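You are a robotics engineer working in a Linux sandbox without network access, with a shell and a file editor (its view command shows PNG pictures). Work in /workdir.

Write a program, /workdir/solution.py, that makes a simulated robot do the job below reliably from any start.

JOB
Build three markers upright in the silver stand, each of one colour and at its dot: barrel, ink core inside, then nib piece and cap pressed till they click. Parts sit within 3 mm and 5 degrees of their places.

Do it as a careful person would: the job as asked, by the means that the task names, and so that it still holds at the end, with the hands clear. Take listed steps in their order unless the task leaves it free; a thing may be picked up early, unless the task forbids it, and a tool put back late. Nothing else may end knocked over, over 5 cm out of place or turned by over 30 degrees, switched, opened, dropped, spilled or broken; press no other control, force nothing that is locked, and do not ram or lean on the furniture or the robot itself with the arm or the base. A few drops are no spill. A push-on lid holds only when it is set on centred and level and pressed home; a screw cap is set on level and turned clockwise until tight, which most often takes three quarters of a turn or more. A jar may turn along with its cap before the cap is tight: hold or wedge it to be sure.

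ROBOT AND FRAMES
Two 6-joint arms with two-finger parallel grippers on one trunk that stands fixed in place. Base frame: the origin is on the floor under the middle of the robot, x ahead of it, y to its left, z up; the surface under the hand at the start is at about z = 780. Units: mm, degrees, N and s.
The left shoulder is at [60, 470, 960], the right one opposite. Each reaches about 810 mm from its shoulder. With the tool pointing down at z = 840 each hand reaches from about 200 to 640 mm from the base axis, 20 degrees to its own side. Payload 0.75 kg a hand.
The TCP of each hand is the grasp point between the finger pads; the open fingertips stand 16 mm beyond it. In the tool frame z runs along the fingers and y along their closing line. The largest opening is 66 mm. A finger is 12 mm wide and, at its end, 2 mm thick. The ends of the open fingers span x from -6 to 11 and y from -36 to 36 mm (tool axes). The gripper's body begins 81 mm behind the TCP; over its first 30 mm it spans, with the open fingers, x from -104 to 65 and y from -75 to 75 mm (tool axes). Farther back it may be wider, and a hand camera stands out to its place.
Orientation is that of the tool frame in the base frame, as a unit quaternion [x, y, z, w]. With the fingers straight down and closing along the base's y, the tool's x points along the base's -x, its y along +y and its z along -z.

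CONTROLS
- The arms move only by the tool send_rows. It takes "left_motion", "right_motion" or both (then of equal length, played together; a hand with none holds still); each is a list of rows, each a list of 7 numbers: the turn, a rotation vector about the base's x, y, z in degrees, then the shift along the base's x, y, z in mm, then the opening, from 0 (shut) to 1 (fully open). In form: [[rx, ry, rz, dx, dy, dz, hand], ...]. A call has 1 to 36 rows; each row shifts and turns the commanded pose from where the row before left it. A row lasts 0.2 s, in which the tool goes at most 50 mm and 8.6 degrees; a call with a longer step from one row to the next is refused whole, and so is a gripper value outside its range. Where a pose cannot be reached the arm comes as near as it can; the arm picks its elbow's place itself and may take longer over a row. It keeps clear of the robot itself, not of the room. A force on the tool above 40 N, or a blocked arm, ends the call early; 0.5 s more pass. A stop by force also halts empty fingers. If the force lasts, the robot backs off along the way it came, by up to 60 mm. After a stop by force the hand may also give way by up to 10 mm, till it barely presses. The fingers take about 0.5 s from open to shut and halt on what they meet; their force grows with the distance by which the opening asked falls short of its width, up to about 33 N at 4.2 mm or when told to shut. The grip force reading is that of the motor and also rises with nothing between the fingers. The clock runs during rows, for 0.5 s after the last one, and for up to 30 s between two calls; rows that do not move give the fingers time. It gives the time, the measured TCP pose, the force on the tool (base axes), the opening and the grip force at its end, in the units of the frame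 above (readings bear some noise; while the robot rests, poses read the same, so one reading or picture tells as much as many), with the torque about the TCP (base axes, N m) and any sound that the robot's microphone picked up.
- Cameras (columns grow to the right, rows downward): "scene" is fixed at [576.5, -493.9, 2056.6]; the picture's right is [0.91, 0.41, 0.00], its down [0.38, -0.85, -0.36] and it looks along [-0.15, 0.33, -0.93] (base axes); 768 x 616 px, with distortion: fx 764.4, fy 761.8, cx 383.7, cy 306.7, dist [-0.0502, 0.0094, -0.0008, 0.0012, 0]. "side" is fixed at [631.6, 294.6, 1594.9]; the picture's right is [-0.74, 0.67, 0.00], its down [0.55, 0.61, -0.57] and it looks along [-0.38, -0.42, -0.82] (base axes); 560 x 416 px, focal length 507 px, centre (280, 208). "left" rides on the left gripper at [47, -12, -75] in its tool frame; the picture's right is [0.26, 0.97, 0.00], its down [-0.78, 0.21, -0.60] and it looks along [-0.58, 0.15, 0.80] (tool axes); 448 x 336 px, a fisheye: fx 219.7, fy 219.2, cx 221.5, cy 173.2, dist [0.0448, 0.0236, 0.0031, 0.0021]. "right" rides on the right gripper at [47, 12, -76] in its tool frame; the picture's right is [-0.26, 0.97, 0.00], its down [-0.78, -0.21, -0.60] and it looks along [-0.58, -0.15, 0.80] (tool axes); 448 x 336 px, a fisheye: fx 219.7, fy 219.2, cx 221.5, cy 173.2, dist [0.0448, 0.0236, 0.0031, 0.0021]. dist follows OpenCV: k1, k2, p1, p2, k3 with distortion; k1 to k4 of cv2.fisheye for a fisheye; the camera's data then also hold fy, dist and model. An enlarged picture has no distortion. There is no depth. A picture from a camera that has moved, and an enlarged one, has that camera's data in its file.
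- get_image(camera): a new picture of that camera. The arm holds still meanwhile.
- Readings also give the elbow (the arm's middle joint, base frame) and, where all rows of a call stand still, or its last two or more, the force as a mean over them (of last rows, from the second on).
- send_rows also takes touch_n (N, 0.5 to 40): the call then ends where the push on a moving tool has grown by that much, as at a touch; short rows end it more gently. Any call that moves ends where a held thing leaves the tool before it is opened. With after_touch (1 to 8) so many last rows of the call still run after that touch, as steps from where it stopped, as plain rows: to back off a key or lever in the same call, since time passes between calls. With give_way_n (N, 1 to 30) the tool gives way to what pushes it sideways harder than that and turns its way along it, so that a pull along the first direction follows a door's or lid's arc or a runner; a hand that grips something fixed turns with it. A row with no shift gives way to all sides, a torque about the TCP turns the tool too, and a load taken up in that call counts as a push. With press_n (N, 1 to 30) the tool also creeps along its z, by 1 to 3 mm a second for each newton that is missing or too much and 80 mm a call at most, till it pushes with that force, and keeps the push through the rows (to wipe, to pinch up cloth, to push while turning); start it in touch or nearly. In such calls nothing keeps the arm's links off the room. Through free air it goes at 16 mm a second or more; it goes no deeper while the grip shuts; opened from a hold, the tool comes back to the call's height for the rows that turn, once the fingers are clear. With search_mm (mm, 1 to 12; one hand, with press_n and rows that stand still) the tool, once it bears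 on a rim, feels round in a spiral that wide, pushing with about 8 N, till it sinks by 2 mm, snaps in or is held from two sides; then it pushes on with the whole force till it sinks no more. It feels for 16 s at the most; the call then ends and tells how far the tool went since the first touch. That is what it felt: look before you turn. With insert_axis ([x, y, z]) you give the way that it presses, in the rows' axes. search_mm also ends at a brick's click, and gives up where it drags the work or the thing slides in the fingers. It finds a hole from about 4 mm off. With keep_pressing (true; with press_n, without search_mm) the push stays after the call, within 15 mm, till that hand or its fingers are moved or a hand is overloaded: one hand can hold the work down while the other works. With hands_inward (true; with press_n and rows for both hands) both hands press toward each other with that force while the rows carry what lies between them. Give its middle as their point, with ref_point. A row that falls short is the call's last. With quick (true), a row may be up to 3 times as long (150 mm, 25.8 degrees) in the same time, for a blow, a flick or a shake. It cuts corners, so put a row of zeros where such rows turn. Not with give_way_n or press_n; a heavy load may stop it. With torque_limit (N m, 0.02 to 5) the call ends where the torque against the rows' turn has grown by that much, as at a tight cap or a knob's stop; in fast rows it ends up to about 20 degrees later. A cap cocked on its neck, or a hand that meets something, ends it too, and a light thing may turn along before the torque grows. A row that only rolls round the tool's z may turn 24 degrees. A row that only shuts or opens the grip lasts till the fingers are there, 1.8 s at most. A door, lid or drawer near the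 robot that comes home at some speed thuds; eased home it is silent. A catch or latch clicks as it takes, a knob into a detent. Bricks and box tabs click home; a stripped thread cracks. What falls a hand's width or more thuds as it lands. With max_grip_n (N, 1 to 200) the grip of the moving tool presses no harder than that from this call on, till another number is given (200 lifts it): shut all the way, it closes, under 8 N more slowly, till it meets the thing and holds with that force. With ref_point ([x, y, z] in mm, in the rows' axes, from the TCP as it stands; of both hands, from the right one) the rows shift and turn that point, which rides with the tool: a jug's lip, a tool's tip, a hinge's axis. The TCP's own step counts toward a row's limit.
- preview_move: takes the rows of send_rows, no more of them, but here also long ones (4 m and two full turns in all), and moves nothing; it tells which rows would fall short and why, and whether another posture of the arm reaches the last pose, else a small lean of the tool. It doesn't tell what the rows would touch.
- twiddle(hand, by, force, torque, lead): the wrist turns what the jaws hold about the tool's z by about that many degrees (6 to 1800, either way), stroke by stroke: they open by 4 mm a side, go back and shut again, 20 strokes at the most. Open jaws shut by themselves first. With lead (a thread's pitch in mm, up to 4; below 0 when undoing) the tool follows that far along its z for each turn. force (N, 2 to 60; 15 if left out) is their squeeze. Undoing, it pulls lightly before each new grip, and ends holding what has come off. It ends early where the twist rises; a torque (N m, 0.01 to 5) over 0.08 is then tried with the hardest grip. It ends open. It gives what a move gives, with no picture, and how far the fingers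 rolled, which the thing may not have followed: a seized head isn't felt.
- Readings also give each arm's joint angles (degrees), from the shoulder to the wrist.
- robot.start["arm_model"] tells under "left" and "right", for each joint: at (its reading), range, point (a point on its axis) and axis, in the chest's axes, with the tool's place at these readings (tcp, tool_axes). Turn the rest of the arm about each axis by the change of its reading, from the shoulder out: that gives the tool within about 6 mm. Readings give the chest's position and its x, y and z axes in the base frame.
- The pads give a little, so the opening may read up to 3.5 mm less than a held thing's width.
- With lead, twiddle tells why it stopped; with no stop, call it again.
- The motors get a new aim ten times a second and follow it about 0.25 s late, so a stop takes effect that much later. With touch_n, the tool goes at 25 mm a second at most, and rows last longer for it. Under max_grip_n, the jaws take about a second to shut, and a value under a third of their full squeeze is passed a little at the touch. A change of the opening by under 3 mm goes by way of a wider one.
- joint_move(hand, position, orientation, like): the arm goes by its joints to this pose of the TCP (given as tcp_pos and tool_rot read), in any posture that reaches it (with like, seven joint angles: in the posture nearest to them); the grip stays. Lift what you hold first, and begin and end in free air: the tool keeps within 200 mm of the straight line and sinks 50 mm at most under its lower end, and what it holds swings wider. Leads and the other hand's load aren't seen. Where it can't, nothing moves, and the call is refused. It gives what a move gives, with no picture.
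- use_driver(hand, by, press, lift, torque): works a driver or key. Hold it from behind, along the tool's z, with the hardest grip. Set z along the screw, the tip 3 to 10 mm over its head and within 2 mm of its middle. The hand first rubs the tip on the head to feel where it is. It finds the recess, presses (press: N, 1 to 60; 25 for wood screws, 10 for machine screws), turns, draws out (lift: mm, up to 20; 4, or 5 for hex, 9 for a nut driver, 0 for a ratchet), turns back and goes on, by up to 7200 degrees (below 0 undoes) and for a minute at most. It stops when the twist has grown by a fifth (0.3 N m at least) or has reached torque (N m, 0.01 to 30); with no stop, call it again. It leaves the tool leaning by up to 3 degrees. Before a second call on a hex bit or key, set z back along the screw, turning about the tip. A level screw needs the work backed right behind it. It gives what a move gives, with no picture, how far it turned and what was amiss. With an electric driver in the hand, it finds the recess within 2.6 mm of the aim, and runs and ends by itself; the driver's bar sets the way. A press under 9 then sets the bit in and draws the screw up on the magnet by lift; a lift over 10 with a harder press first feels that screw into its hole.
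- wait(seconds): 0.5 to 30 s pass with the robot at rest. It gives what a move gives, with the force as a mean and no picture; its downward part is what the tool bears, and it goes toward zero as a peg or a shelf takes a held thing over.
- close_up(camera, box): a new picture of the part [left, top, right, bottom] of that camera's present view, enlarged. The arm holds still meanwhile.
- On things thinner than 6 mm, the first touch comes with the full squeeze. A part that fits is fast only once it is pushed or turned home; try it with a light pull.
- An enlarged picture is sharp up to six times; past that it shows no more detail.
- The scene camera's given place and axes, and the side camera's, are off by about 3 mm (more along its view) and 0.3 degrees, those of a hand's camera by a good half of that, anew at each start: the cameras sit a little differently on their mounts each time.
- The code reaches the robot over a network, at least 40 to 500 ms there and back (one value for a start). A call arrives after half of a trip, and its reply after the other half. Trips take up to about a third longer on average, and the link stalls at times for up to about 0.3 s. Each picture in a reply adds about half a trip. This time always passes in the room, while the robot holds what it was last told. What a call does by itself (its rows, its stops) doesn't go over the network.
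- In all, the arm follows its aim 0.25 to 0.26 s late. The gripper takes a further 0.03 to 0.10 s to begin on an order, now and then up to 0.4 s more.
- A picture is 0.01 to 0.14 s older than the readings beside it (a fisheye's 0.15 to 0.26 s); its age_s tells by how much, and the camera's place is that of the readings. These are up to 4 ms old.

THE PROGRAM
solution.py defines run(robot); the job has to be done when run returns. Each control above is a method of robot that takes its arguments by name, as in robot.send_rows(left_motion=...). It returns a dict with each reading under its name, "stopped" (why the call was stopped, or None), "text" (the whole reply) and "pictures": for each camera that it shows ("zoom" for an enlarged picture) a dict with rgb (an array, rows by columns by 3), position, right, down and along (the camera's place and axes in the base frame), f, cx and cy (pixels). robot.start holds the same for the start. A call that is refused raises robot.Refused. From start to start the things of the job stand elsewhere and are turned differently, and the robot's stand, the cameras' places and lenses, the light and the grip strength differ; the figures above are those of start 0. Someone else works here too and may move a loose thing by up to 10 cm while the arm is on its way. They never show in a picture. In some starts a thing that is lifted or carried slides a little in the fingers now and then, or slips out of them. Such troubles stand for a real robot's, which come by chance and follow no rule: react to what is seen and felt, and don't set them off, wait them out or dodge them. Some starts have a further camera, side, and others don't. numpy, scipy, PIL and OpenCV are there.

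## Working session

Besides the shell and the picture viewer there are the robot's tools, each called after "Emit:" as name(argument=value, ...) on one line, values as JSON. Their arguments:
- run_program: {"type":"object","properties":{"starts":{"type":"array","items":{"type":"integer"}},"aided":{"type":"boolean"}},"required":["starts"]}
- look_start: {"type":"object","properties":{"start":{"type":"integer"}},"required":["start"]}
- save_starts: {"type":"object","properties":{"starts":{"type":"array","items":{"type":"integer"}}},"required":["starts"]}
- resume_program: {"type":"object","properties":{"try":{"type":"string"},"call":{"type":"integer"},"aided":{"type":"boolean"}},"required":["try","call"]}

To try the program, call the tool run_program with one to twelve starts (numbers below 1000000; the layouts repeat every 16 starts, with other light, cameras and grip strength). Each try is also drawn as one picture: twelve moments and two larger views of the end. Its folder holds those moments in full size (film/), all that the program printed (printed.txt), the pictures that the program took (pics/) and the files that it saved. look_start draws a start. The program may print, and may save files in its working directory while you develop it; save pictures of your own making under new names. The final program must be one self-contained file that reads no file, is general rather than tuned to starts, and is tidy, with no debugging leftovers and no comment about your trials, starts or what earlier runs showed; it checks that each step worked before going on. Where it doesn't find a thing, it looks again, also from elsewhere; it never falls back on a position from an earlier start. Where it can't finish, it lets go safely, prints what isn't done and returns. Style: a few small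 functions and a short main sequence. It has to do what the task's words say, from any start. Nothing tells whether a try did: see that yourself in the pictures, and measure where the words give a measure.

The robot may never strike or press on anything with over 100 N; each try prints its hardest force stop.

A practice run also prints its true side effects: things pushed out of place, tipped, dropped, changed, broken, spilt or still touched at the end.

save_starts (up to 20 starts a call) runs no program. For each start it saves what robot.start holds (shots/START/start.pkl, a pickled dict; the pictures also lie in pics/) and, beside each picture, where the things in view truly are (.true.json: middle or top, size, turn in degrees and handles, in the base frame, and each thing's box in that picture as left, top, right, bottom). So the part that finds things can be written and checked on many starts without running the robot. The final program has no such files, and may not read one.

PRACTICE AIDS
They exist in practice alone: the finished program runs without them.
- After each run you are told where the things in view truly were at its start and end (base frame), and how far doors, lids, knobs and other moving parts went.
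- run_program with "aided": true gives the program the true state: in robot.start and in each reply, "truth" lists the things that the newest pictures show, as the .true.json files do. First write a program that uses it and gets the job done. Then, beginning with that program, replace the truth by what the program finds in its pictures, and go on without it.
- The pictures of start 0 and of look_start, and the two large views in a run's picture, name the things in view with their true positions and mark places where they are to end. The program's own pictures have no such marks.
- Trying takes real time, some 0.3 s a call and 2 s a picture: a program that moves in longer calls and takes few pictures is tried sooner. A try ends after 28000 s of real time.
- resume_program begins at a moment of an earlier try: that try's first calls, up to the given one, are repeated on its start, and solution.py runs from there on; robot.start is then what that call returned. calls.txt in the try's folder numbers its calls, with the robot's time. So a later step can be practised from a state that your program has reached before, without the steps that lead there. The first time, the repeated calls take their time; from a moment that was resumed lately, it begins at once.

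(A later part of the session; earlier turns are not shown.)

```bash
cd /workdir && cat dev/log.py; cat dev/p3.py
```

```text
# ---- development logger (not part of the final program)
import pickle,os,time,copy,sys
np.set_printoptions(precision=2, suppress=True, linewidth=200)
_T0=time.time(); _S=dict(calls=0,pics=0,n=0,t=0,rows=0)
def log(*a):
    with open('log.txt','a') as f: print(f"[{_S['calls']+_S['pics']} t{_S['t']:.0f} r{time.time()-_T0:.0f}]",*a,file=f)
def save(name,*o): pickle.dump([{**x.__dict__,"cache":{}} if isinstance(x,View) else x for x in o],open(name+'.pkl','wb'))
def loadview(path):
    o=pickle.load(open(path,'rb')); v=View.__new__(View); v.__dict__.update(o[0]); v.cache={}; return v,*o[1:]
def savepic(name,rgb): cv2.imwrite(name+'.png',rgb[...,::-1])
def ps(p): return None if p is None else f'{p.colour} {p.kind} foot {p.foot} '+(f'lean {np.degrees(p.axis[:2])}' if p.upright else f'mid {p.at(p.length/2)} axis {p.axis}')
def overlay(v,parts,scale=1.5,floor=0):
    im=cv2.resize(v.rgb,None,fx=scale,fy=scale,interpolation=cv2.INTER_CUBIC)[...,::-1].copy()
    for p in parts:
        P,N,E,S=find_edges(v,p,.5,floor)
        for u,e,s in zip(v.project(P),E,S):
            cv2.circle(im,tuple(np.int32((u+.5)*scale*16-8)),14,(0,255,0) if s>.2 and abs(e)<1 else (0,255,255) if s>.2 else (255,0,255),-1,cv2.LINE_AA,4)
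    for b in v.blinds: cv2.polylines(im,[np.int32(cv2.convexHull(np.float32(v.project(b)*scale)))],True,(255,255,0))
    return im
def pack(x):
    if isinstance(x,View): return {'__':'View',**{k:pack(v) for k,v in x.__dict__.items() if k!='cache'},'cache':{}}
    if isinstance(x,Part): return {'__':'Part',**x.__dict__}
    if isinstance(x,dict): return {k:pack(v) for k,v in x.items()}
    if isinstance(x,(list,tuple)): return (list if isinstance(x,list) else tuple)(pack(v) for v in x)
    return x
def unpack(x):
    if isinstance(x,dict) and '__' in x:
        c=globals()[x['__']]; o=c.__new__(c); o.__dict__.update({'blinds':[],'parts':[]} if c is View else {'copies':(0,)}); o.__dict__.update({k:unpack(v) for k,v in x.items() if k!='__'}); return o
    if isinstance(x,dict): return {k:unpack(v) for k,v in x.items()}
    if isinstance(x,(list,tuple)): return type(x)(unpack(v) for v in x)
    return x
def keep(name,*o): pickle.dump(pack(o),open(name+'.pkl','wb'))
def fetch(path): return unpack(pickle.load(open(path,'rb')))
def bench_state(b): return dict({k:v for k,v in b.__dict__.items() if k not in('robot','arms')},arms=[{k:(v if k!='sightings' else []) for k,v in a.__dict__.items() if k!='robot'} for a in b.arms])
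def bench_from(robot,st):
    b=Bench.__new__(Bench); b.__dict__.update(st); b.robot=robot; b.arms=[]
    for d in st['arms']:
        a=Arm.__new__(Arm); a.__dict__.update(d); a.robot=robot; a.__dict__.setdefault('bias',np.zeros(6)); a.__dict__.setdefault('corners',None); a.__dict__.setdefault('drift',0); a.__dict__.setdefault('clicks',0); b.arms.append(a)
    return b
def tag():
    _S['n']+=1; return '%03d'%_S['n']
class Spy:
    def __init__(s,robot): s._r=robot; s.start=robot.start; s.Refused=robot.Refused
    def __getattr__(s,name):
        f=getattr(s._r,name)
        def call(**k):
            try: r=f(**k)
            except s.Refused as e: log('REFUSED',name,str(e)[:300]); raise
            pic=name in('get_image','close_up'); _S['pics' if pic else 'calls']+=1; _S['t']=r.get('t',_S['t'])
            if r.get('truth'): _S['truth']={t['name']:t for t in r['truth']}
            if not pic:
                _S['reply']=r
                extra=[l for l in r['text'].split('\n') if l and not l.startswith(('left_','right_','chest','t:')) and 'joints allow' not in l]
                if r['stopped'] or extra: log('   !',name,r['stopped'] or '',*[e[:200] for e in extra])
            return r
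        return call
def true_of(p):
    n={'dot':'dot','hole':'hole','barrel':'marker barrel','marker':'marker barrel','core':'ink core','nib':'nib piece','cap':'marker cap'}[p.kind]; t=_S.get('truth',{}).get(p.colour+' '+n)
    return f"TRUE {t['centre']} tilt {t.get('tilt')}" if t else ''
def wrap(name,after=None,before=None,owner=None):
    space=owner.__dict__ if owner else globals()
    if name not in space: return
    f=space[name]
    def g(*a,**k):
        c=before(*a,**k) if before else None
        try: r=f(*a,**k)
        except Trouble as e:
            log('TROUBLE in',name,':',e); raise
        if after: after(r,c,*a,**k)
        return r
    setattr(owner,name,g) if owner else space.__setitem__(name,g)
_FITS=[]
def _refine(r,c,views,start,fr,pivot,floor): _FITS.append((r,[copy.copy(v) for v in views],start,fr,pivot,floor))
wrap('refine',_refine)
def show_fits(label,fits):
    t=tag(); keep(f'f{t}_{label}',fits); views=fits[0][1]
    for (s,p),vs,start,fr,pv,sc in fits: log('   fit',t,label,f'{s:.2f}',ps(p),'moved',p.foot-start.foot,true_of(p))
    ims={}
    for (s,p),vs,start,fr,pv,sc in fits:
        for v in vs:
            o=overlay(v,[p],floor=sc); base=overlay(v,[]); k=id(v.rgb); ims[k]=o if k not in ims else np.where((o!=base).any(2)[...,None],o,ims[k])
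    ims=list(ims.values())
    cv2.imwrite(f'o{t}_{label}.jpg',np.hstack(ims))
def _identify(r,c,bench,ov,pixels,colour):
    fits=sorted(_FITS[c:],key=lambda f:-f[0][0]); log('identify',colour,ov.on_plane(pixels.mean(0),800)[:2],len(pixels),'->',ps(r),'| others',[(f[0][1].kind,f[0][1].upright,round(float(f[0][0]),2)) for f in fits[:5]])
    if fits:
        show_fits('id',[f for f in fits if f[0][1] is r][:1] or fits[:1]); keep('id%03d'%_S['n'],fits[0][1][0],pixels,colour)
wrap('identify',_identify,lambda *a:len(_FITS))
def _mosaic(r,c,bench,*a): t=tag(); keep('mos'+t,r,bench_state(bench)); cv2.imwrite(f'mos{t}.jpg',r.rgb[...,::-1]); log('mosaic',t)
wrap('scene_mosaic',_mosaic)
wrap('find_stand',lambda r,c,b:log('stand',b.origin,heading(b.axes[:,0]),b.holes))
wrap('calibrate',lambda r,c,b,a:log('cal',a.side,a.errors,[round(float(np.std(a.mount(v,a.errors).project(P)-u)),2) for v,P,u in a.sightings],'tips',(a.pixels(a.place_of(CORNERS),a.q)-a.corners).ravel()))
wrap('survey',lambda r,c,b,w:(log('survey done, missing',[k for k in w if k not in b.loose]),keep('state%03d'%(_S['calls']+_S['pics']),bench_state(b))))
def ast(a): return f'{a.side} p {a.pose()[0]} q {a.q} aim-q {a.aim-a.q} gap {a.gap} push {a.push}'
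def ncalls(*a,**k): return _S['calls']
wrap('line_up',lambda r,c,a,pt,goal,R,tol:log('   line_up',_S['calls']-c,'calls; off',a.place_of(pt)-goal,'q',a.q),ncalls)
wrap('lower',lambda r,c,a,pt,h,*x:log('   lower',_S['calls']-c,'calls; left %.1f'%r,'at',a.place_of(pt),'push',a.push),ncalls)
wrap('press',lambda r,c,a,line,R:log('   press',_S['calls']-c,'calls; clicked',a.clicks,'off',a.load().foot-line,'push',a.push),ncalls)
def _bp(bench,plan):
    keep('state%03d'%(_S['calls']+_S['pics']),bench_state(bench))
    log('PICK',plan.arm.side,'cost %.1f'%plan.cost,'' if plan.direct else 'MOVE ONLY',ps(plan.part),'grasp tilt %.0f'%np.degrees(np.arctan2(-plan.grasp.axis[0],-plan.grasp.axis[2])),true_of(plan.part))
wrap('pick',lambda r,c,b,p:log('   picked',ast(p.arm)),_bp)
def _settle(r,c,bench,view,part):
    if sys._getframe(2).f_code.co_name=='find_opening':
        show_fits('end',_FITS[-1:]); d=r[1].foot+grid(.5,*3.3*across(r[1].axis)); log('   end shades',np.percentile(view.sample(view.rgb.max(2),view.project(d)),[8,50,92]),np.median(view.sample(view.rgb.max(2),view.project(r[1].at(np.arange(14,30))))))
    if sys._getframe(2).f_code.co_name=='pick': show_fits('pick',_FITS[-1:])
wrap('settle',_settle)
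def _bi(bench,arm): keep('state%03d'%(_S['calls']+_S['pics']),bench_state(bench)); return arm.held
wrap('insert',lambda r,c,b,a:log('DONE',c.colour,c.kind,true_of(c)),_bi)
wrap('post_watcher',lambda r,c,b,a,pt,but:log('   watcher',b.other(a).pose()[0],'sight',unit(pt-b.other(a).place_of(b.other(a).camera.in_tool[0])),'own',unit(pt-a.place_of(a.camera.in_tool[0])),'holder q',a.q))
def _st(f):
    def g(own,side,target,w):
        try: return f(own,side,target,w)
        except Trouble as e: log('TROUBLE',e); show_fits('badtarget',[_FITS[-1]]); raise
        finally: _S['tf']=_FITS[-1]; _S['dz']=w.drift; _S['own']=_FITS[-3][0][1].ends()[1]-target.ends()[1]
    return g
see_target=_st(see_target)
def _sl(r,c,views,arm,target,reach):
    show_fits('m%d'%reach,[_S['tf'],_FITS[-1]] if reach==1 else _FITS[-1:]); p,R=arm.pose(); l=r[1]
    log(*(('   own sees',_S['own'],'watcher shift',_S['dz']) if reach==1 else ('   check',)),'score %.2f'%r[0],'in-hand change',(l.foot-arm.load().foot)@R,'twist',np.degrees(np.cross(arm.load().axis,l.axis))@R)
wrap('see_load',_sl)
def _slide(r,c,views,guesses,shifts,floor): _S['slide']=(r,views,guesses[0],None,0,floor)
wrap('slide',_slide)
wrap('fit_one',None,lambda *a:_FITS.clear())
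def _confirm(f):
    def g(*a):
        try: f(*a)
        finally: show_fits('ok',[_S['slide']])
    return g
confirm=_confirm(confirm)
wrap('confirm'); wrap('put_down',lambda r,c,b,a:log('put down')); wrap('release',lambda r,c,b,a:None)
def _play(r,c,a,*x,**k):
    f=sys._getframe(2); names=[f.f_code.co_name,f.f_back.f_code.co_name]
    if 'press' in names or 'seat' in names or 'seat'==f.f_back.f_back.f_code.co_name: log('      step',a.load().foot,'lean',np.degrees(a.load().axis[:2]),'force',np.array(_S['reply'][a.side+'_wrist_force']),'aim-q',a.aim-a.q)
wrap('play',_play,owner=Arm)
wrap('seat',lambda r,c,a,m:log('   seated',r,'off',a.load().foot-m,'push',a.push)); wrap('enter',lambda r,c,*a:log('   entered',r))
_run=globals().get('run')
def run(robot):
    try: _run(Spy(robot))
    finally: log('end'); print(_S['calls'],_S['pics'],round(_S['t']),round(time.time()-_T0))
def resume(robot,path):
    robot=Spy(robot); b=bench_from(robot,fetch(path)[0])
    for a in b.arms: a.read(robot.start)
    return b
import sys,glob,os,time
exec(open('/workdir/solution.py').read()); os.chdir('/tmp')
for run,key in (('043_start311',('core','red')),('043_start306',('core','blue'))):
    for f in sorted(glob.glob(f'/workdir/runs/{run}/state*.pkl')):
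        b=bench_from(None,fetch(f)[0])
        if key in b.loose and not b.loose[key].upright: break
    p=b.loose[key]; print(run,ps(p))
    for direct in (True,False):
        t=time.time(); pl=plan_transfer(b,p,direct); print(direct,pl.cost,pl.arm and pl.arm.side,pl.grasp and (pl.grasp.foot,pl.grasp.axis),time.time()-t)
```

```bash
cd /workdir && python3 dev/brief.py 044_start328 | cut -c1-400; W=240 ./lg 044_start328 | grep -n -E "   ! |TROUBLE" | grep -v -E "snap|heard" | head -40
```

```text
== 044_start328
 cal left res [.22, .33, .13, .15, .15, .1, .09] shift [1, 2, 0]
 cal right res [.13, .16, .19, .31, .19, .16, .11] shift [3, 5, 1]
 ids cap1.0 cap.97 core1.0 core1.0 core1.0 barrel.99 barrel.98 barrel.96 cap1.0 nib.86 nib.85 nib.91 , missing []
 MISPLACED ('nib', 'blue') [5.28 45.96 -0.85]
 71 t194 L c0.2 red barrel g23 s.93 u1 l-0.0 gap11.6 | m.95/2/2 u7 l0.9 k.92 in ok.98/4.
 96 t245 L c0.9 purple barrel g30 s.97 u1 l-0.1 gap12.2 | m.91/3/2 u6 l-0.6 k.93 in UNSEATED m.91/3/4 u3 l0.1 k.94 in ok.97/4.
 ids barrel~.92 , missing []
 132 t321 L c2.1 blue barrel g45 s.95 u1 l-0.8 gap11.9 | WILL DROP thud DROPPED at [553.1, 170.0, 1004.9] TROUBLE in play : test drop TROUBLE in insert : test drop TROUBLE in fit_one : test drop ok.00/0. TROUBLE in confirm : the blue barrel is not in its place
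 ids barrel~.98 , missing []
 157 t372 L c10.1 MOVE blue barrel~ g83 s.95 u1 l1.0 gap11.8 | l3.4 l3.4 put down
 ids barrel~.99 , missing []
 180 t430 L c5.5 MOVE blue barrel~ g90 s.98 u1 l0.1 gap11.8 | l4.5 l4.2 put down
 ids barrel~.99 , missing []
 202 t481 L c5.5 MOVE blue barrel~ g90 s.97 u1 l0.8 gap12.1 | l3.4 l3.0 put down
 ids barrel~.98 , missing []
 224 t531 L c5.5 MOVE blue barrel~ g90 s.97 u1 l-1.0 gap12.0 | l3.4 l3.3 put down
 ids barrel~.99 , missing []
 246 t583 L c5.5 MOVE blue barrel~ g90 s.96 u1 l-1.0 gap11.8 | l4.1 l3.7 put down
 ids barrel~.99 , missing []
 268 t635 L c5.5 MOVE blue barrel~ g90 s.96 u1 l0.2 gap11.6 | l4.4 l4.3 put down
 290 t687 L c5.5 MOVE blue barrel~ g90 s.97 u1 l-1.2 gap11.8 | l4.9 l4.7 put down
 303 t722 R c3.4 purple core g53 s1.00 u1 l0.9 gap6.9 | m.99/1/1 u1 l3.0 k1.00 in ok.05/0.
 ids core~1.0 , missing []
 325 t774 R c7.5 red core g60 s1.00 u1 l-0.5 gap6.8 | WILL DROP thud DROPPED at [549.9, -178.7, 997.9] TROUBLE in play : test drop TROUBLE in insert : test drop TROUBLE in fit_one : test drop
 ids nib~.66 , missing []
 347 t820 L c1.1 purple nib g30 s.01 TROUBLE in pick : the purple nib is no longer where it was TROUBLE in fit_one : the purple nib is no longer where it was
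 ids nib~.7 , missing []
 359 t849 L c13.2 purple nib~ g60 s.82 u1 l8.6 l8.5 l8.7 stopped in row 4 (left hand): the held thing left the tool; the commanded pose is now the  TROUBLE in play : stopped in row 4 (left hand): the held thing left the tool; the commanded pose is  TROUBLE in pick : stopped in row 4 (left hand): the held thing left the tool; the commanded pose is  TROUBLE in fit_one : stopped in row 4 (left hand):
 ids nib~.65 , missing []
 385 t901 L c12.5 purple nib~ g68 s.79 stopped in row 6 (left hand): the force on the tool passed its limit at 40 N (the readings joint_move stops so far: 1, the hardest at 40 N TROUBLE in play : stopped in row 6 (left hand): the force on the tool passed its limit at 40 N (the  TROUBLE in line_up : stopped in row 6 (left hand): the force on the tool passed its limit at 40 N (t TROUBLE in pick : st
 ids nib~.69 , missing []
 427 t983 L c15.0 purple nib~ g75 stops so far: 1, the hardest at 40 N s.81 stops so far: 1, the hardest at 40 N stops so far: 1, the hardest at 40 N stops so far: 1, the hardest at 40 N stops so far: 1, the hardest at 40 N stops so far: 1, the hardest at 40 N stops so far: 1, the hardest at 40 N stops so far: 1, the hardest at 40 N stops so far: 1, the hardest at 40 N stops so far: 1, the hardest
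 ids nib~.74 , missing []
 467 t1060 L c13.0 purple nib~ g60 stops so far: 2, the hardest at 40 N stops so far: 2, the hardest at 40 N s.86 stops so far: 2, the hardest at 40 N stops so far: 2, the hardest at 40 N stops so far: 2, the hardest at 40 N u2 stops so far: 2, the hardest at 40 N l10.6 stops so far: 2, the hardest at 40 N l10.5 stops so far: 2, the hardest at 40 N l10.6 stops so far: 2, the hardest at 40 N stops 
 495 t1119 L c12.5 purple nib~ g60 stops so far: 2, the hardest at 40 N stops so far: 2, the hardest at 40 N s.81 stops so far: 2, the hardest at 40 N stops so far: 2, the hardest at 40 N u1 stops so far: 2, the hardest at 40 N l9.7 stops so far: 2, the hardest at 40 N l9.8 stops so far: 2, the hardest at 40 N l9.8 stops so far: 2, the hardest at 40 N stops so far: 2, the hardest at 40 N gap8.1 | 
 ids cap1.0 , missing []
 520 t1172 L c3.7 purple cap g45 stops so far: 2, the hardest at 40 N stops so far: 2, the hardest at 40 N s1.00 stops so far: 2, the hardest at 40 N stops so far: 2, the hardest at 40 N u1 stops so far: 2, the hardest at 40 N l-0.9 stops so far: 2, the hardest at 40 N stops so far: 2, the hardest at 40 N gap12.9 | WILL DROP thud stops so far: 2, the hardest at 40 N DROPPED at [382.9, -140.8, 932.
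 ids barrel~.99 , missing []
 545 t1223 R c4.0 purple cap g53 stops so far: 2, the hardest at 40 N s1.00 stops so far: 2, the hardest at 40 N stops so far: 2, the hardest at 40 N stops so far: 2, the hardest at 40 N u2 stops so far: 2, the hardest at 40 N l1.3 stops so far: 2, the hardest at 40 N l0.8 stops so far: 2, the hardest at 40 N stops so far: 2, the hardest at 40 N gap13.1 | stops so far: 2, the hardest at 40 N stops
 ids barrel~1.0 , missing []
 581 t1300 L c5.9 MOVE blue barrel~ g90 stops so far: 2, the hardest at 40 N s.98 stops so far: 2, the hardest at 40 N stops so far: 2, the hardest at 40 N u1 stops so far: 2, the hardest at 40 N l-0.9 stops so far: 2, the hardest at 40 N stops so far: 2, the hardest at 40 N gap11.9 | stops so far: 2, the hardest at 40 N stops so far: 2, the hardest at 40 N l4.9 stops so far: 2, the hardest at 40 
 603 t1355 L c17.9 blue barrel~ g90 stops so far: 2, the hardest at 40 N s.96 stops so far: 2, the hardest at 40 N stops so far: 2, the hardest at 40 N stops so far: 2, the hardest at 40 N u2 stops so far: 2, the hardest at 40 N l-1.0 stops so far: 2, the hardest at 40 N stops so far: 2, the hardest at 40 N gap12.1 | stops so far: 2, the hardest at 40 N stops so far: 2, the hardest at 40 N stops s
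 634 t1432 R c1.8 blue core g45 stops so far: 2, the hardest at 40 N stops so far: 2, the hardest at 40 N stops so far: 2, the hardest at 40 N s1.00 stops so far: 2, the hardest at 40 N stops so far: 2, the hardest at 40 N u1 stops so far: 2, the hardest at 40 N l-0.2 stops so far: 2, the hardest at 40 N stops so far: 2, the hardest at 40 N gap6.7 | stops so far: 2, the hardest at 40 N stops so fa
 ids core1.0 , missing []
 658 t1489 R c13.8 MOVE red core~ g-52 stops so far: 2, the hardest at 40 N stops so far: 2, the hardest at 40 N s1.00 stops so far: 2, the hardest at 40 N stops so far: 2, the hardest at 40 N u1 stops so far: 2, the hardest at 40 N l-1.8 stops so far: 2, the hardest at 40 N stops so far: 2, the hardest at 40 N gap7.3 | stops so far: 2, the hardest at 40 N stops so far: 2, the hardest at 40 N stop
 683 t1556 L c5.3 red core g53 stops so far: 2, the hardest at 40 N stops so far: 2, the hardest at 40 N stops so far: 2, the hardest at 40 N s1.00 stops so far: 2, the hardest at 40 N stops so far: 2, the hardest at 40 N u1 stops so far: 2, the hardest at 40 N l-0.3 stops so far: 2, the hardest at 40 N stops so far: 2, the hardest at 40 N gap6.9 | stops so far: 2, the hardest at 40 N stops so far
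 707 t1614 L c1.0 red nib g23 stops so far: 2, the hardest at 40 N stops so far: 2, the hardest at 40 N s.86 stops so far: 2, the hardest at 40 N stops so far: 2, the hardest at 40 N u1 stops so far: 2, the hardest at 40 N l-0.2 stops so far: 2, the hardest at 40 N stops so far: 2, the hardest at 40 N gap8.4 | stops so far: 2, the hardest at 40 N stops so far: 2, the hardest at 40 N m.87/2/2 stops
 ids nib.83 , missing []
 732 t1669 L c2.8 blue nib g45 stops so far: 2, the hardest at 40 N stops so far: 2, the hardest at 40 N s.02 TROUBLE in pick : the blue nib is no longer where it was TROUBLE in fit_one : the blue nib is no longer where it was stops so far: 2, the hardest at 40 N stops so far: 2, the hardest at 40 N stops so far: 2, the hardest at 40 N
 745 t1700 L c2.8 blue nib g45 stops so far: 2, the hardest at 40 N s.91 stops so far: 2, the hardest at 40 N stops so far: 2, the hardest at 40 N u1 stops so far: 2, the hardest at 40 N l-0.6 stops so far: 2, the hardest at 40 N stops so far: 2, the hardest at 40 N gap8.5 | stops so far: 2, the hardest at 40 N stops so far: 2, the hardest at 40 N m.87/2/2 stops so far: 2, the hardest at 40 N stop
 766 t1746 L c0.3 red cap g23 stops so far: 2, the hardest at 40 N stops so far: 2, the hardest at 40 N s.93 stops so far: 2, the hardest at 40 N stops so far: 2, the hardest at 40 N u1 stops so far: 2, the hardest at 40 N l0.4 stops so far: 2, the hardest at 40 N stops so far: 2, the hardest at 40 N gap13.1 | stops so far: 2, the hardest at 40 N stops so far: 2, the hardest at 40 N m.97/2/2 stops
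 789 t1794 R c2.6 blue cap g38 stops so far: 2, the hardest at 40 N stops so far: 2, the hardest at 40 N s.92 stops so far: 2, the hardest at 40 N stops so far: 2, the hardest at 40 N u1 stops so far: 2, the hardest at 40 N l0.3 stops so far: 2, the hardest at 40 N stops so far: 2, the hardest at 40 N gap12.9 | stops so far: 2, the hardest at 40 N stops so far: 2, the hardest at 40 N m1.00/2/2 sto
85:[142 t347 r502] TROUBLE in play : test drop
86:[142 t347 r502] TROUBLE in insert : test drop
87:[142 t347 r502] TROUBLE in fit_one : test drop
89:[148 t358 r514] TROUBLE in confirm : the blue barrel is not in its place
200:[335 t801 r1118] TROUBLE in play : test drop
201:[335 t801 r1118] TROUBLE in insert : test drop
202:[335 t801 r1118] TROUBLE in fit_one : test drop
209:[350 t833 r1158] TROUBLE in pick : the purple nib is no longer where it was
210:[350 t833 r1158] TROUBLE in fit_one : the purple nib is no longer where it was
222:[370 t872 r1208] TROUBLE in play : stopped in row 4 (left hand): the held thing left the tool; the commanded pose is now the measured one
223:[370 t872 r1208] TROUBLE in pick : stopped in row 4 (left hand): the held thing left the tool; the commanded pose is now the measured one
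224:[370 t872 r1208] TROUBLE in fit_one : stopped in row 4 (left hand): the held thing left the tool; the commanded pose is now the measured one
226:[376 t886 r1222] TROUBLE in confirm : the purple nib is not in its place
235:[417 t967 r1356] TROUBLE in play : stopped in row 6 (left hand): the force on the tool passed its limit at 40 N (the readings are from after the stop); the commanded pose is now the measured one
236:[417 t967 r1356] TROUBLE in line_up : stopped in row 6 (left hand): the force on the tool passed its limit at 40 N (the readings are from after the stop); the commanded pose is now the measured one
237:[417 t967 r1356] TROUBLE in pick : stopped in row 6 (left hand): the force on the tool passed its limit at 40 N (the readings are from after the stop); the commanded pose is now the measured one
238:[417 t967 r1356] TROUBLE in fit_one : stopped in row 6 (left hand): the force on the tool passed its limit at 40 N (the readings are from after the stop); the commanded pose is now the measured one
277:[457 t1041 r1484] TROUBLE in play : stopped in row 6 (left hand): the force on the tool passed its limit at 40 N (the readings are from after the stop); the commanded pose is now the measured one
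278:[457 t1041 r1484] TROUBLE in line_up : stopped in row 6 (left hand): the force on the tool passed its limit at 40 N (the readings are from after the stop); the commanded pose is now the measured one
279:[457 t1041 r1484] TROUBLE in pick : stopped in row 6 (left hand): the force on the tool passed its limit at 40 N (the readings are from after the stop); the commanded pose is now the measured one
280:[457 t1041 r1484] TROUBLE in fit_one : stopped in row 6 (left hand): the force on the tool passed its limit at 40 N (the readings are from after the stop); the commanded pose is now the measured one
309:[480 t1093 r1561] TROUBLE in play : test drop
310:[480 t1093 r1561] TROUBLE in insert : test drop
311:[480 t1093 r1561] TROUBLE in fit_one : test drop
317:[486 t1104 r1575] TROUBLE in confirm : the purple nib is not in its place
383:[530 t1200 r1717] TROUBLE in play : test drop
384:[530 t1200 r1717] TROUBLE in insert : test drop
385:[530 t1200 r1717] TROUBLE in fit_one : test drop
391:[536 t1209 r1728] TROUBLE in confirm : the purple cap is not in its place
665:[735 t1683 r2406] TROUBLE in pick : the blue nib is no longer where it was
666:[735 t1683 r2406] TROUBLE in fit_one : the blue nib is no longer where it was
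```

```bash
cd /workdir && python3 dev/brief.py 044_start333 | cut -c1-400; cat src/c_parts.py | head -120
```

```text
== 044_start333
 cal left res [.17, .07, .09, .1, .09, .12, .14] shift [-13, -5, -2]
 cal right res [.16, .17, .14, .13, .12, .17, .14] shift [-10, -4, 2]
 ids barrel.95 cap1.0 cap1.0 cap1.0 core1.0 nib.88 core1.0 core1.0 barrel.98 barrel.98 nib.71 nib.77 , missing []
 MISPLACED ('nib', 'purple') [44.79 30.03 -0.02]
 68 t199 R c0.3 blue barrel g23 s.90 u1 l0.9 gap11.7 | m.96/2/1 u1 l-0.1 k.92 in ok.96/4.
 88 t254 R c0.5 red barrel g30 s.93 u1 l2.0 l0.6 gap11.5 | m.97/3/1 u1 l2.4 k.98 in ok.98/4.
 ids nib.89 barrel.98 , missing []
 109 t308 R c1.6 purple barrel g38 s.99 u1 l0.4 gap11.6 | WILL DROP DROPPED at [454.4, 67.2, 925.8] TROUBLE in play : test drop TROUBLE in insert : test drop TROUBLE in fit_one : test drop ok.00/0. TROUBLE in confirm : the purple barrel is not in its place
 137 t377 R c1.6 purple barrel g38 s.97 u1 l-0.9 gap11.6 | m.98/1/2 u2 l2.3 k.98 in ok.99/4.
 ids core~1.0 , missing []
 159 t439 R c0.0 blue core g0 s1.00 u1 l-0.1 gap7.0 | WILL DROP DROPPED at [440.2, -230.1, 1001.6] TROUBLE in play : test drop TROUBLE in insert : test drop TROUBLE in fit_one : test drop
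 182 t493 R c0.0 purple core g0 s1.00 u1 l0.1 gap6.8 | m.97/0/1 u1 l-0.3 k.95 in ok.10/0.
 201 t538 R c0.0 red core g7 s1.00 u1 l-0.6 gap7.2 | m.97/1/1 u2 l-0.8 k.96 in ok.06/0.
 ids nib.89 , missing []
 222 t593 R c0.0 purple nib g0 s.79 u1 l0.1 gap8.3 | WILL DROP DROPPED at [315.4, -115.6, 850.8] TROUBLE in play : test drop TROUBLE in insert : test drop TROUBLE in fit_one : test drop ok.18/2. TROUBLE in confirm : the purple nib is not in its place
 247 t650 R c0.0 purple nib g0 s.82 u1 l-1.2 gap8.4 | m.76/1/1 u1 l-1.9 k.63 in snap p1 p0 ok.75/4.
 267 t695 R c0.2 red nib g15 s.84 u1 l1.7 l-0.7 gap8.3 | m.89/1/0 u1 l0.0 k.82 in snap p3 p0 ok.91/5.
 ids cap1.0 , missing []
 291 t758 R c0.0 purple cap g0 s.58 u1 l0.9 gap12.6 | WILL DROP thud DROPPED at [407.9, -201.7, 993.9] TROUBLE in play : test drop TROUBLE in insert : test drop TROUBLE in fit_one : test drop ok.20/0. TROUBLE in confirm : the purple cap is not in its place
 316 t816 R c0.0 red cap g7 s.92 u2 l0.7 gap12.8 | m.99/2/1 u1 l1.2 k.90 in snap p3 p0 ok.99/3.
 339 t868 R c1.7 purple cap g30 s1.00 u1 l-0.2 gap12.6 | m1.00/0/1 u2 l1.7 k.99 in snap p3 p0 ok1.00/5.


# ------------------------------------------------------------------- parts

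# Hue, its tolerance, and the saturations between which a colour begins, all in log chroma.
COLOURS = {'red': (-5, 28, .5, .75), 'purple': (55, 35, .15, .35), 'blue': (128, 37, .15, .35)}
TINTED, DARK, PLAIN = range(3)
# Each kind as a stack of cones from its foot up: height and radius at both ends, and the surface.
SHAPES = {
    'barrel': [(0, 5.7, .8, 6.5, TINTED), (.8, 6.5, 50, 6.5, TINTED), (50, 6.5, 72, 6.5, PLAIN),
               (72, 6.5, 100, 6.5, TINTED)],
    'core': [(0, 3.1, 1, 4.1, TINTED), (1, 4.1, 77, 4.1, TINTED), (77, 4.1, 78, 3.1, TINTED)],
    'nib': [(0, 3.4, 1.4, 4.5, DARK), (1.4, 4.5, 10, 4.5, DARK), (10, 6.5, 14, 6.5, TINTED),
            (14, 4.85, 25.8, 4.85, DARK), (25.8, 4.85, 27.3, 3.3, DARK), (27.3, 2.25, 31, 2.2, TINTED),
            (31, 2.2, 37, .6, TINTED)],
    'cap': [(0, 7, 33.8, 7, TINTED), (33.8, 7, 35, 6, TINTED)],
}
HOLE = [(27.95, 7, 28, 7, DARK)]  # the mouth of a hole of the stand, from its bottom
SEATS = {'barrel': 0, 'core': 12, 'nib': 90, 'cap': 104}  # height of each part's foot in the marker


def across(axis, first=None):
    """Two unit vectors square to the axis and to each other; the first is level unless it is given."""
    if first is None:
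        first = np.cross(UP if abs(axis[2]) < .99 else [0, 1, 0], axis)
    first = unit(first - (first @ axis) * axis)
    return np.array([first, np.cross(axis, first)])


class Part:
    """A part, a marker as far as it is built, or a hole, whose shape shows a second time as its dot."""

    def __init__(self, kind, colour, foot, axis=UP, shape=None, copies=(0,)):
        self.kind, self.colour, self.foot, self.axis = kind, colour, np.array(foot, float), axis
        self.shape, self.copies = shape or SHAPES[kind], copies
        self.length, self.radius = self.shape[-1][2], max(cone[1] for cone in self.shape)
        self.upright = axis[2] > .9

    def __str__(self):
        return f'{self.colour} {self.kind}'

    def at(self, height):
        return self.foot + np.multiply.outer(height, self.axis)

    def ends(self):
        return self.at([0, self.length])

    def crown(self):
        """Points that span its upper end."""
        return np.vstack([self.at([max(self.length - 30, 27), self.length]) + shift for shift in self.copies])

    def placed(self, foot, axis=None):
        return Part(self.kind, self.colour, foot, self.axis if axis is None else axis, self.shape, self.copies)

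    def turned(self, twist, pivot):
        axis = spin(twist) @ self.axis
        return self.placed(self.at(pivot) - pivot * axis, axis)

    def fitted_with(self, kind):
        """The marker as it looks once a part of this kind is on it."""
        seat, shape = SEATS[kind], self.shape
        if kind == 'cap':
            shape = [cone for cone in shape if cone[0] < seat]
        added = [(z0 + seat, r0, z1 + seat, r1, surface) for z0, r0, z1, r1, surface in SHAPES[kind]]
        return Part('marker', self.colour, self.foot, self.axis, shape + [c for c in added if c[0] >= shape[-1][2]])

    def cones(self):
        """Each cone as the points of its two rims, with its surface."""
        angles = np.linspace(0, 2 * np.pi, 32, endpoint=False)
        rim = np.c_[np.cos(angles), np.sin(angles)] @ across(self.axis)
        return [(np.vstack([self.at(z0) + r0 * rim, self.at(z1) + r1 * rim]) + shift, surface)
                for z0, r0, z1, r1, surface in self.shape for shift in self.copies]

    def block(self):
        """The room that it takes, as a row for distances()."""
        span = self.length * self.axis[:2]
        top = self.ends()[:, 2].max() + self.radius * np.hypot(*self.axis[:2])
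        return [*self.at(self.length / 2)[:2], heading(span), np.hypot(*span) / 2, 0, self.radius, top]


def distances(points, blocks):
    """From each point to each upright block: x, y, heading, half length, half width, corner radius, top."""
    x, y, yaw, length, width, radius, top = np.transpose(blocks)
    flat = (points[:, :1] - x + 1j * (points[:, 1:2] - y)) * np.exp(-1j * np.radians(yaw))

    def outside(a, b):
        return np.hypot(np.maximum(a, 0), np.maximum(b, 0)) + np.minimum(np.maximum(a, b), 0)
    return outside(outside(np.abs(flat.real) - length, np.abs(flat.imag) - width) - radius, points[:, 2:] - top)


# ----------------------------------------------------------- seeing a part

def chroma(rgb):
    """Colours as complex numbers, whose angle is the hue and whose size the saturation."""
    red, green, blue = np.moveaxis(np.log(rgb + 6.), -1, 0)
    return red - green + 1j * (blue - green)


def likeness(view, colour):
    """For each pixel, how much it looks like each kind of surface of a part of this colour, and its hue's share."""
    if colour not in view.cache:
        rgb = cv2.GaussianBlur(np.float32(view.rgb), (0, 0), .8)
        hue, tolerance, faint, full = COLOURS[colour]
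        tone = chroma(rgb)
        tinted = (np.clip((tolerance - np.abs(np.angle(tone, deg=True) - hue)) / 12, 0, 1)
                  * np.clip((np.abs(tone) - faint) / (full - faint), 0, 1))
        dark = np.clip((79 - rgb.max(2)) / 35, 0, 1) * (1 - tinted)
        share = (tone * np.exp(-1j * np.radians(hue))).real
        view.cache[colour] = np.float32(np.dstack([tinted, dark, 1 - tinted - dark, share]))
    return view.cache[colour]


def inkiness(view, scale):
    """For each pixel, how much darker (0 to 1) it is than the ground around a hole or dot that it may belong to."""
    if 'ink' not in view.cache:
        grey = cv2.GaussianBlur(np.float32(view.rgb.min(2)), (0, 0), 1)
        around = cv2.morphologyEx(grey, cv2.MORPH_CLOSE, np.ones((int(19 * scale),) * 2))
        within = cv2.erode(grey, np.ones((int(4 * scale),) * 2))
        view.cache['ink'] = ((around - grey) / np.maximum(around - within, .08 * around + 1))[..., None]
    return view.cache['ink']
```

```bash
cd /workdir && W=260 ./lg 044_start328 | grep -v "stops so far: ., the hardest at 40 N$" | sed -n '200,275p'
```

```text
[335 t801 r1118] TROUBLE in play : test drop
[335 t801 r1118] TROUBLE in insert : test drop
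[335 t801 r1118] TROUBLE in fit_one : test drop
[345 t812 r1138] mosaic 052
[347 t820 r1145] identify red [630.82 -145.85] 2674 -> red core foot [661.3 -122.09 783.91] mid [629.9 -144.49 789.63] axis [-.81 -.57 .15] | others [('core', False_, 1.0), ('core', False_, 1.0), ('core', False_, 1.0), ('core', False_, 1.0), ('cap', False_, .4
[347 t820 r1145] fit 053 id 1.00 red core foot [599.14 -166.41 794.65] mid [630.55 -144.06 788.71] axis [.81 .57 -.15] moved [-1.05 1.68 10.55] TRUE [626.0, -149.0, 790.0] tilt 99
[347 t820 r1145] survey done, missing []
[347 t820 r1146] PICK left cost 1.1 purple nib foot [468. 124.34 792.] lean [.23 -.19] grasp tilt 30 TRUE [434.0, 94.0, 797.0] tilt 98
[350 t833 r1158] fit 054 pick .01 purple nib foot [463.76 123.85 791.82] lean [.23 -.19] moved [-.25 .5 -.17] TRUE [434.0, 94.0, 797.0] tilt 98
[350 t833 r1158] TROUBLE in pick : the purple nib is no longer where it was
[350 t833 r1158] TROUBLE in fit_one : the purple nib is no longer where it was
[357 t841 r1172] mosaic 055
[359 t849 r1180] identify purple [443.64 101.81] 239 -> purple nib foot [454.53 108.72 798.35] mid [440.17 97.11 797.21] axis [-.78 -.63 -.06] | others [('nib', False_, .66), ('nib', False_, .4), ('cap', True_, .33), ('nib', True_, .33), ('cap', False_, .32)]
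[359 t849 r1180] fit 056 id .66 purple nib foot [454.53 108.72 797.28] mid [440.17 97.11 796.14] axis [-.78 -.63 -.06] moved [1.11 -.39 -1.77] TRUE [434.0, 94.0, 797.0] tilt 98
[359 t849 r1180] survey done, missing []
[359 t849 r1180] PICK left cost 13.2 purple nib foot [454.53 108.72 798.35] mid [440.17 97.11 797.21] axis [-.78 -.63 -.06] grasp tilt 60 TRUE [434.0, 94.0, 797.0] tilt 98
[362 t858 r1188] fit 057 pick .82 purple nib foot [455.13 109.43 795.98] mid [441.2 97.26 796.34] axis [-.75 -.66 .02] moved [-.4 .71 -2.37] TRUE [434.0, 94.0, 797.0] tilt 98
[364 t862 r1192] line_up 1 calls; off [2.01 -1.3 9.07] q [57.43 49.25 65.3 -32.66 72.26 -74.09]
[365 t864 r1195] lower 1 calls; left 8.6 at [438.21 90.88 807.96] push 10.7
[366 t866 r1198] lower 1 calls; left 8.5 at [438.63 90.89 807.86] push 9.6
[367 t868 r1201] lower 1 calls; left 8.7 at [438.96 90.59 807.96] push 9.8
[369 t871 r1207] ! send_rows stopped in row 4 (left hand): the held thing left the tool; the commanded pose is now the measured one stopped in row 4 (left hand): the held thing left the tool; the commanded pose is now the measured one
[370 t872 r1208] TROUBLE in play : stopped in row 4 (left hand): the held thing left the tool; the commanded pose is now the measured one
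[370 t872 r1208] TROUBLE in pick : stopped in row 4 (left hand): the held thing left the tool; the commanded pose is now the measured one
[370 t872 r1208] TROUBLE in fit_one : stopped in row 4 (left hand): the held thing left the tool; the commanded pose is now the measured one
[376 t886 r1222] fit 058 ok .17 purple nib foot [527.24 52.31 886.] lean [0. 0.] moved [-.38 -.55 3.] TRUE [443.0, 86.0, 797.0] tilt 98
[376 t886 r1222] TROUBLE in confirm : the purple nib is not in its place
[383 t892 r1237] mosaic 059
[385 t901 r1244] identify purple [453.54 92.31] 243 -> purple nib foot [463.69 100.1 801.06] mid [448.42 89.97 798.52] axis [-.83 -.55 -.14] | others [('nib', False_, .7), ('nib', False_, .38), ('nib', True_, .17), ('nib', False_, .12), ('nib', False_, .1)]
[385 t901 r1244] fit 060 id .70 purple nib foot [463.69 100.1 801.06] mid [448.42 89.97 798.52] axis [-.83 -.55 -.14] moved [-.63 .75 2.01] TRUE [443.0, 86.0, 797.0] tilt 98
[385 t901 r1244] survey done, missing []
[385 t901 r1244] PICK left cost 12.5 purple nib foot [463.69 100.1 801.06] mid [448.42 89.97 798.52] axis [-.83 -.55 -.14] grasp tilt 68 TRUE [443.0, 86.0, 797.0] tilt 98
[388 t910 r1255] fit 061 pick .79 purple nib foot [466.38 98.54 796.21] mid [450.87 88.46 795.9] axis [-.84 -.54 -.02] moved [-.3 -.56 -4.84] TRUE [443.0, 86.0, 797.0] tilt 98
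[416 t966 r1353] ! send_rows stopped in row 6 (left hand): the force on the tool passed its limit at 40 N (the readings are from after the stop); the commanded pose is now the measured one stops so far: 1, the hardest at 40 N stopped in row 6 (left hand): the 
[417 t967 r1356] TROUBLE in play : stopped in row 6 (left hand): the force on the tool passed its limit at 40 N (the readings are from after the stop); the commanded pose is now the measured one
[417 t967 r1356] TROUBLE in line_up : stopped in row 6 (left hand): the force on the tool passed its limit at 40 N (the readings are from after the stop); the commanded pose is now the measured one
[417 t967 r1356] TROUBLE in pick : stopped in row 6 (left hand): the force on the tool passed its limit at 40 N (the readings are from after the stop); the commanded pose is now the measured one
[417 t967 r1356] TROUBLE in fit_one : stopped in row 6 (left hand): the force on the tool passed its limit at 40 N (the readings are from after the stop); the commanded pose is now the measured one
[425 t975 r1375] mosaic 062
[427 t983 r1381] identify purple [453.5 92.38] 243 -> purple nib foot [464.89 98.76 799.03] mid [449.61 88.54 796.95] axis [-.83 -.55 -.11] | others [('nib', False_, .65), ('cap', False_, .37), ('nib', False_, .36), ('nib', False_, .34), ('cap', False_, .28)]
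[427 t983 r1381] fit 063 id .65 purple nib foot [464.89 98.76 798.69] mid [449.61 88.54 796.61] axis [-.83 -.55 -.11] moved [-.45 .45 -.35] TRUE [443.0, 86.0, 797.0] tilt 98
[427 t983 r1381] survey done, missing []
[427 t983 r1382] PICK left cost 15.0 purple nib foot [464.89 98.76 799.03] mid [449.61 88.54 796.95] axis [-.83 -.55 -.11] grasp tilt 75 TRUE [443.0, 86.0, 797.0] tilt 98
[429 t990 r1388] fit 064 pick .81 purple nib foot [465.95 98.51 796.79] mid [450.46 88.42 796.1] axis [-.84 -.55 -.04] moved [.06 -.25 -2.24] TRUE [443.0, 86.0, 797.0] tilt 98
[456 t1040 r1483] ! send_rows stopped in row 6 (left hand): the force on the tool passed its limit at 40 N (the readings are from after the stop); the commanded pose is now the measured one stops so far: 2, the hardest at 40 N stopped in row 6 (left hand): the
[457 t1041 r1484] TROUBLE in play : stopped in row 6 (left hand): the force on the tool passed its limit at 40 N (the readings are from after the stop); the commanded pose is now the measured one
[457 t1041 r1484] TROUBLE in line_up : stopped in row 6 (left hand): the force on the tool passed its limit at 40 N (the readings are from after the stop); the commanded pose is now the measured one
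[457 t1041 r1484] TROUBLE in pick : stopped in row 6 (left hand): the force on the tool passed its limit at 40 N (the readings are from after the stop); the commanded pose is now the measured one
[457 t1041 r1484] TROUBLE in fit_one : stopped in row 6 (left hand): the force on the tool passed its limit at 40 N (the readings are from after the stop); the commanded pose is now the measured one
[465 t1052 r1503] mosaic 065
[467 t1060 r1511] identify purple [453.54 92.35] 242 -> purple nib foot [465.86 97.01 798.19] mid [449.45 88.53 797.27] axis [-.89 -.46 -.05] | others [('nib', False_, .69), ('nib', False_, .38), ('nib', False_, .38), ('cap', False_, .3), ('nib', True_, .29)]
[467 t1060 r1511] fit 066 id .69 purple nib foot [465.86 97.01 796.61] mid [449.45 88.53 795.69] axis [-.89 -.46 -.05] moved [.48 -1.27 -2.43] TRUE [443.0, 86.0, 797.0] tilt 98
[467 t1060 r1511] survey done, missing []
[467 t1060 r1512] PICK left cost 13.0 purple nib foot [465.86 97.01 798.19] mid [449.45 88.53 797.27] axis [-.89 -.46 -.05] grasp tilt 60 TRUE [443.0, 86.0, 797.0] tilt 98
[470 t1071 r1525] fit 067 pick .86 purple nib foot [466.47 98.99 795.36] mid [451.02 88.82 795.47] axis [-.84 -.55 .01] moved [-1.39 2.98 -2.83] TRUE [443.0, 86.0, 797.0] tilt 98
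[473 t1077 r1533] line_up 2 calls; off [2.58 -2.47 11.1] q [57.44 48.52 66.82 -34.87 67.5 -79.78]
[474 t1079 r1537] lower 1 calls; left 10.6 at [448.21 82.59 808.92] push 10.7
[475 t1081 r1541] lower 1 calls; left 10.5 at [448.4 82.63 808.83] push 11.9
[476 t1084 r1545] lower 1 calls; left 10.6 at [448.5 82.24 808.93] push 12.0
[478 t1088 r1554] picked left p [441.51 78.95 839.07] q [57.61 46.59 65.69 -34.67 70.68 -81.3] aim-q [.04 -1.21 -.71 -.1 .4 -.01] gap 8.4 push -.5
[478 t1088 r1554] ! WILL DROP
[479 t1092 r1560] ! DROPPED at [438.8, 73.8, 946.5]
[480 t1093 r1561] TROUBLE in play : test drop
[480 t1093 r1561] TROUBLE in insert : test drop
[480 t1093 r1561] TROUBLE in fit_one : test drop
[486 t1104 r1575] fit 068 ok .17 purple nib foot [527.63 52.85 886.] lean [0. 0.] moved [0. 0. 3.] TRUE [447.0, 83.0, 797.0] tilt 98
[486 t1104 r1575] TROUBLE in confirm : the purple nib is not in its place
[493 t1110 r1591] mosaic 069
[495 t1119 r1598] identify purple [457.38 90.21] 237 -> purple nib foot [468.75 96.59 798.94] mid [452.9 87.13 797.76] axis [-.86 -.51 -.06] | others [('nib', False_, .74), ('nib', False_, .39), ('nib', False_, .14), ('nib', True_, .14), ('nib', False_, .11)]
[495 t1119 r1598] fit 070 id .74 purple nib foot [468.75 96.59 798.94] mid [452.9 87.13 797.76] axis [-.86 -.51 -.06] moved [-.37 .29 -.1] TRUE [447.0, 83.0, 797.0] tilt 98
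[495 t1119 r1598] survey done, missing []
[495 t1119 r1599] PICK left cost 12.5 purple nib foot [468.75 96.59 798.94] mid [452.9 87.13 797.76] axis [-.86 -.51 -.06] grasp tilt 60 TRUE [447.0, 83.0, 797.0] tilt 98
[498 t1128 r1609] fit 071 pick .81 purple nib foot [469.43 97.1 795.94] mid [454.05 86.82 796.1] axis [-.83 -.56 .01] moved [-.32 .51 -3.] TRUE [447.0, 83.0, 797.0] tilt 98
[500 t1132 r1614] line_up 1 calls; off [1.05 -1.13 10.06] q [57.24 49.35 65.15 -34.19 68.75 -80.29]
[501 t1135 r1618] lower 1 calls; left 9.7 at [449.7 81.7 808.73] push 12.6
[502 t1137 r1622] lower 1 calls; left 9.8 at [449.53 81.33 808.81] push 12.2
```

```bash
cd /workdir && W=260 ./lg 044_start328 | grep -E "blue barrel" | grep -E "PICK|fit .* id" | cut -c1-230 | tail -8; head -c 600 runs/042_start8808/calls.txt; echo; grep -h -o -E "(picked|lower).* push -?[0-9.]+" runs/04[012]_*/log.txt | awk '{k=$1; v=$NF; if(!(k in mx)||v>mx[k])mx[k]=v; if(!(k in mn)||v<mn[k])mn[k]=v} END{for(k in mx)print k,mn[k],mx[k]}'; grep -h -o -E "picked.* push -?[0-9.]+" runs/04[012]_*/log.txt | awk '{print $NF}' | sort -n | tail -5; grep -h -o -E "line_up [0-9]+ calls" runs/04[012]_*/log.txt | awk '{print $2}' | sort -n | uniq -c
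```

```text
[268 t635 r900] fit 042 id .99 blue barrel foot [384.03 71.43 797.77] mid [434.02 70.26 797.76] axis [1. -.02 -0.] moved [-.64 -.1 .27] TRUE [429.0, 68.0, 797.0] tilt 90
[268 t635 r901] PICK left cost 5.5 MOVE ONLY blue barrel foot [384.03 71.43 797.77] mid [434.02 70.26 797.76] axis [1. -.02 -0.] grasp tilt 90 TRUE [429.0, 68.0, 797.0] tilt 90
[290 t687 r972] fit 045 id .99 blue barrel foot [383.94 71.54 797.53] mid [433.92 70.29 797.51] axis [1. -.02 -0.] moved [-.7 .37 .03] TRUE [429.0, 67.0, 797.0] tilt 90
[290 t687 r973] PICK left cost 5.5 MOVE ONLY blue barrel foot [383.94 71.54 797.56] mid [433.92 70.29 797.53] axis [1. -.02 -0.] grasp tilt 90 TRUE [429.0, 67.0, 797.0] tilt 90
[581 t1300 r1860] fit 084 id .99 blue barrel foot [389.11 68.66 798.63] mid [438.92 64.37 798.2] axis [1. -.09 -.01] moved [-1.43 1.21 1.13] TRUE [434.0, 61.0, 797.0] tilt 90
[581 t1300 r1860] PICK left cost 5.9 MOVE ONLY blue barrel foot [389.11 68.66 798.63] mid [438.92 64.37 798.2] axis [1. -.09 -.01] grasp tilt 90 TRUE [434.0, 61.0, 797.0] tilt 90
[603 t1355 r1935] fit 087 id 1.00 blue barrel foot [382.77 118.79 798.44] mid [432.77 118.53 798.36] axis [1. -.01 -0.] moved [-1.37 .28 .94] TRUE [427.0, 115.0, 797.0] tilt 90
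[603 t1355 r1935] PICK left cost 17.9 blue barrel foot [382.77 118.79 798.44] mid [432.77 118.53 798.36] axis [1. -.01 -0.] grasp tilt 90 TRUE [427.0, 115.0, 797.0] tilt 90
1 0.8 s joint_move
2 1.7 s joint_move
3 7.3 s send_rows
4 14.0 s send_rows
5 14.2 s get_image
6 14.4 s close_up
7 20.5 s send_rows
8 20.6 s get_image
9 25.2 s send_rows
10 25.3 s get_image
11 31.1 s send_rows
12 31.2 s get_image
13 38.6 s send_rows
14 38.7 s get_image
15 46.3 s send_rows
16 46.4 s get_image
17 54.0 s send_rows
18 54.1 s get_image
19 59.3 s send_rows
20 59.5 s get_image
21 66.8 s send_rows
22 73.1 s send_rows
23 73.2 s get_image
24 77.7 s send_rows
25 77.8 s get_image
26 83.6 s send_rows
27 83.7 s get_image
28 88.4 s send_rows
29 88.6 s get_image
30 93.8 s send_rows
31 93.9 s g
picked -3.3 1.4
lower -2.4 13.0
0.9
0.9
1.0
1.2
1.4
    337 1
    189 2
     73 3
     24 4
     17 5
     10 6
      1 7
      2 8
      1 9
      1 11
      1 12
```

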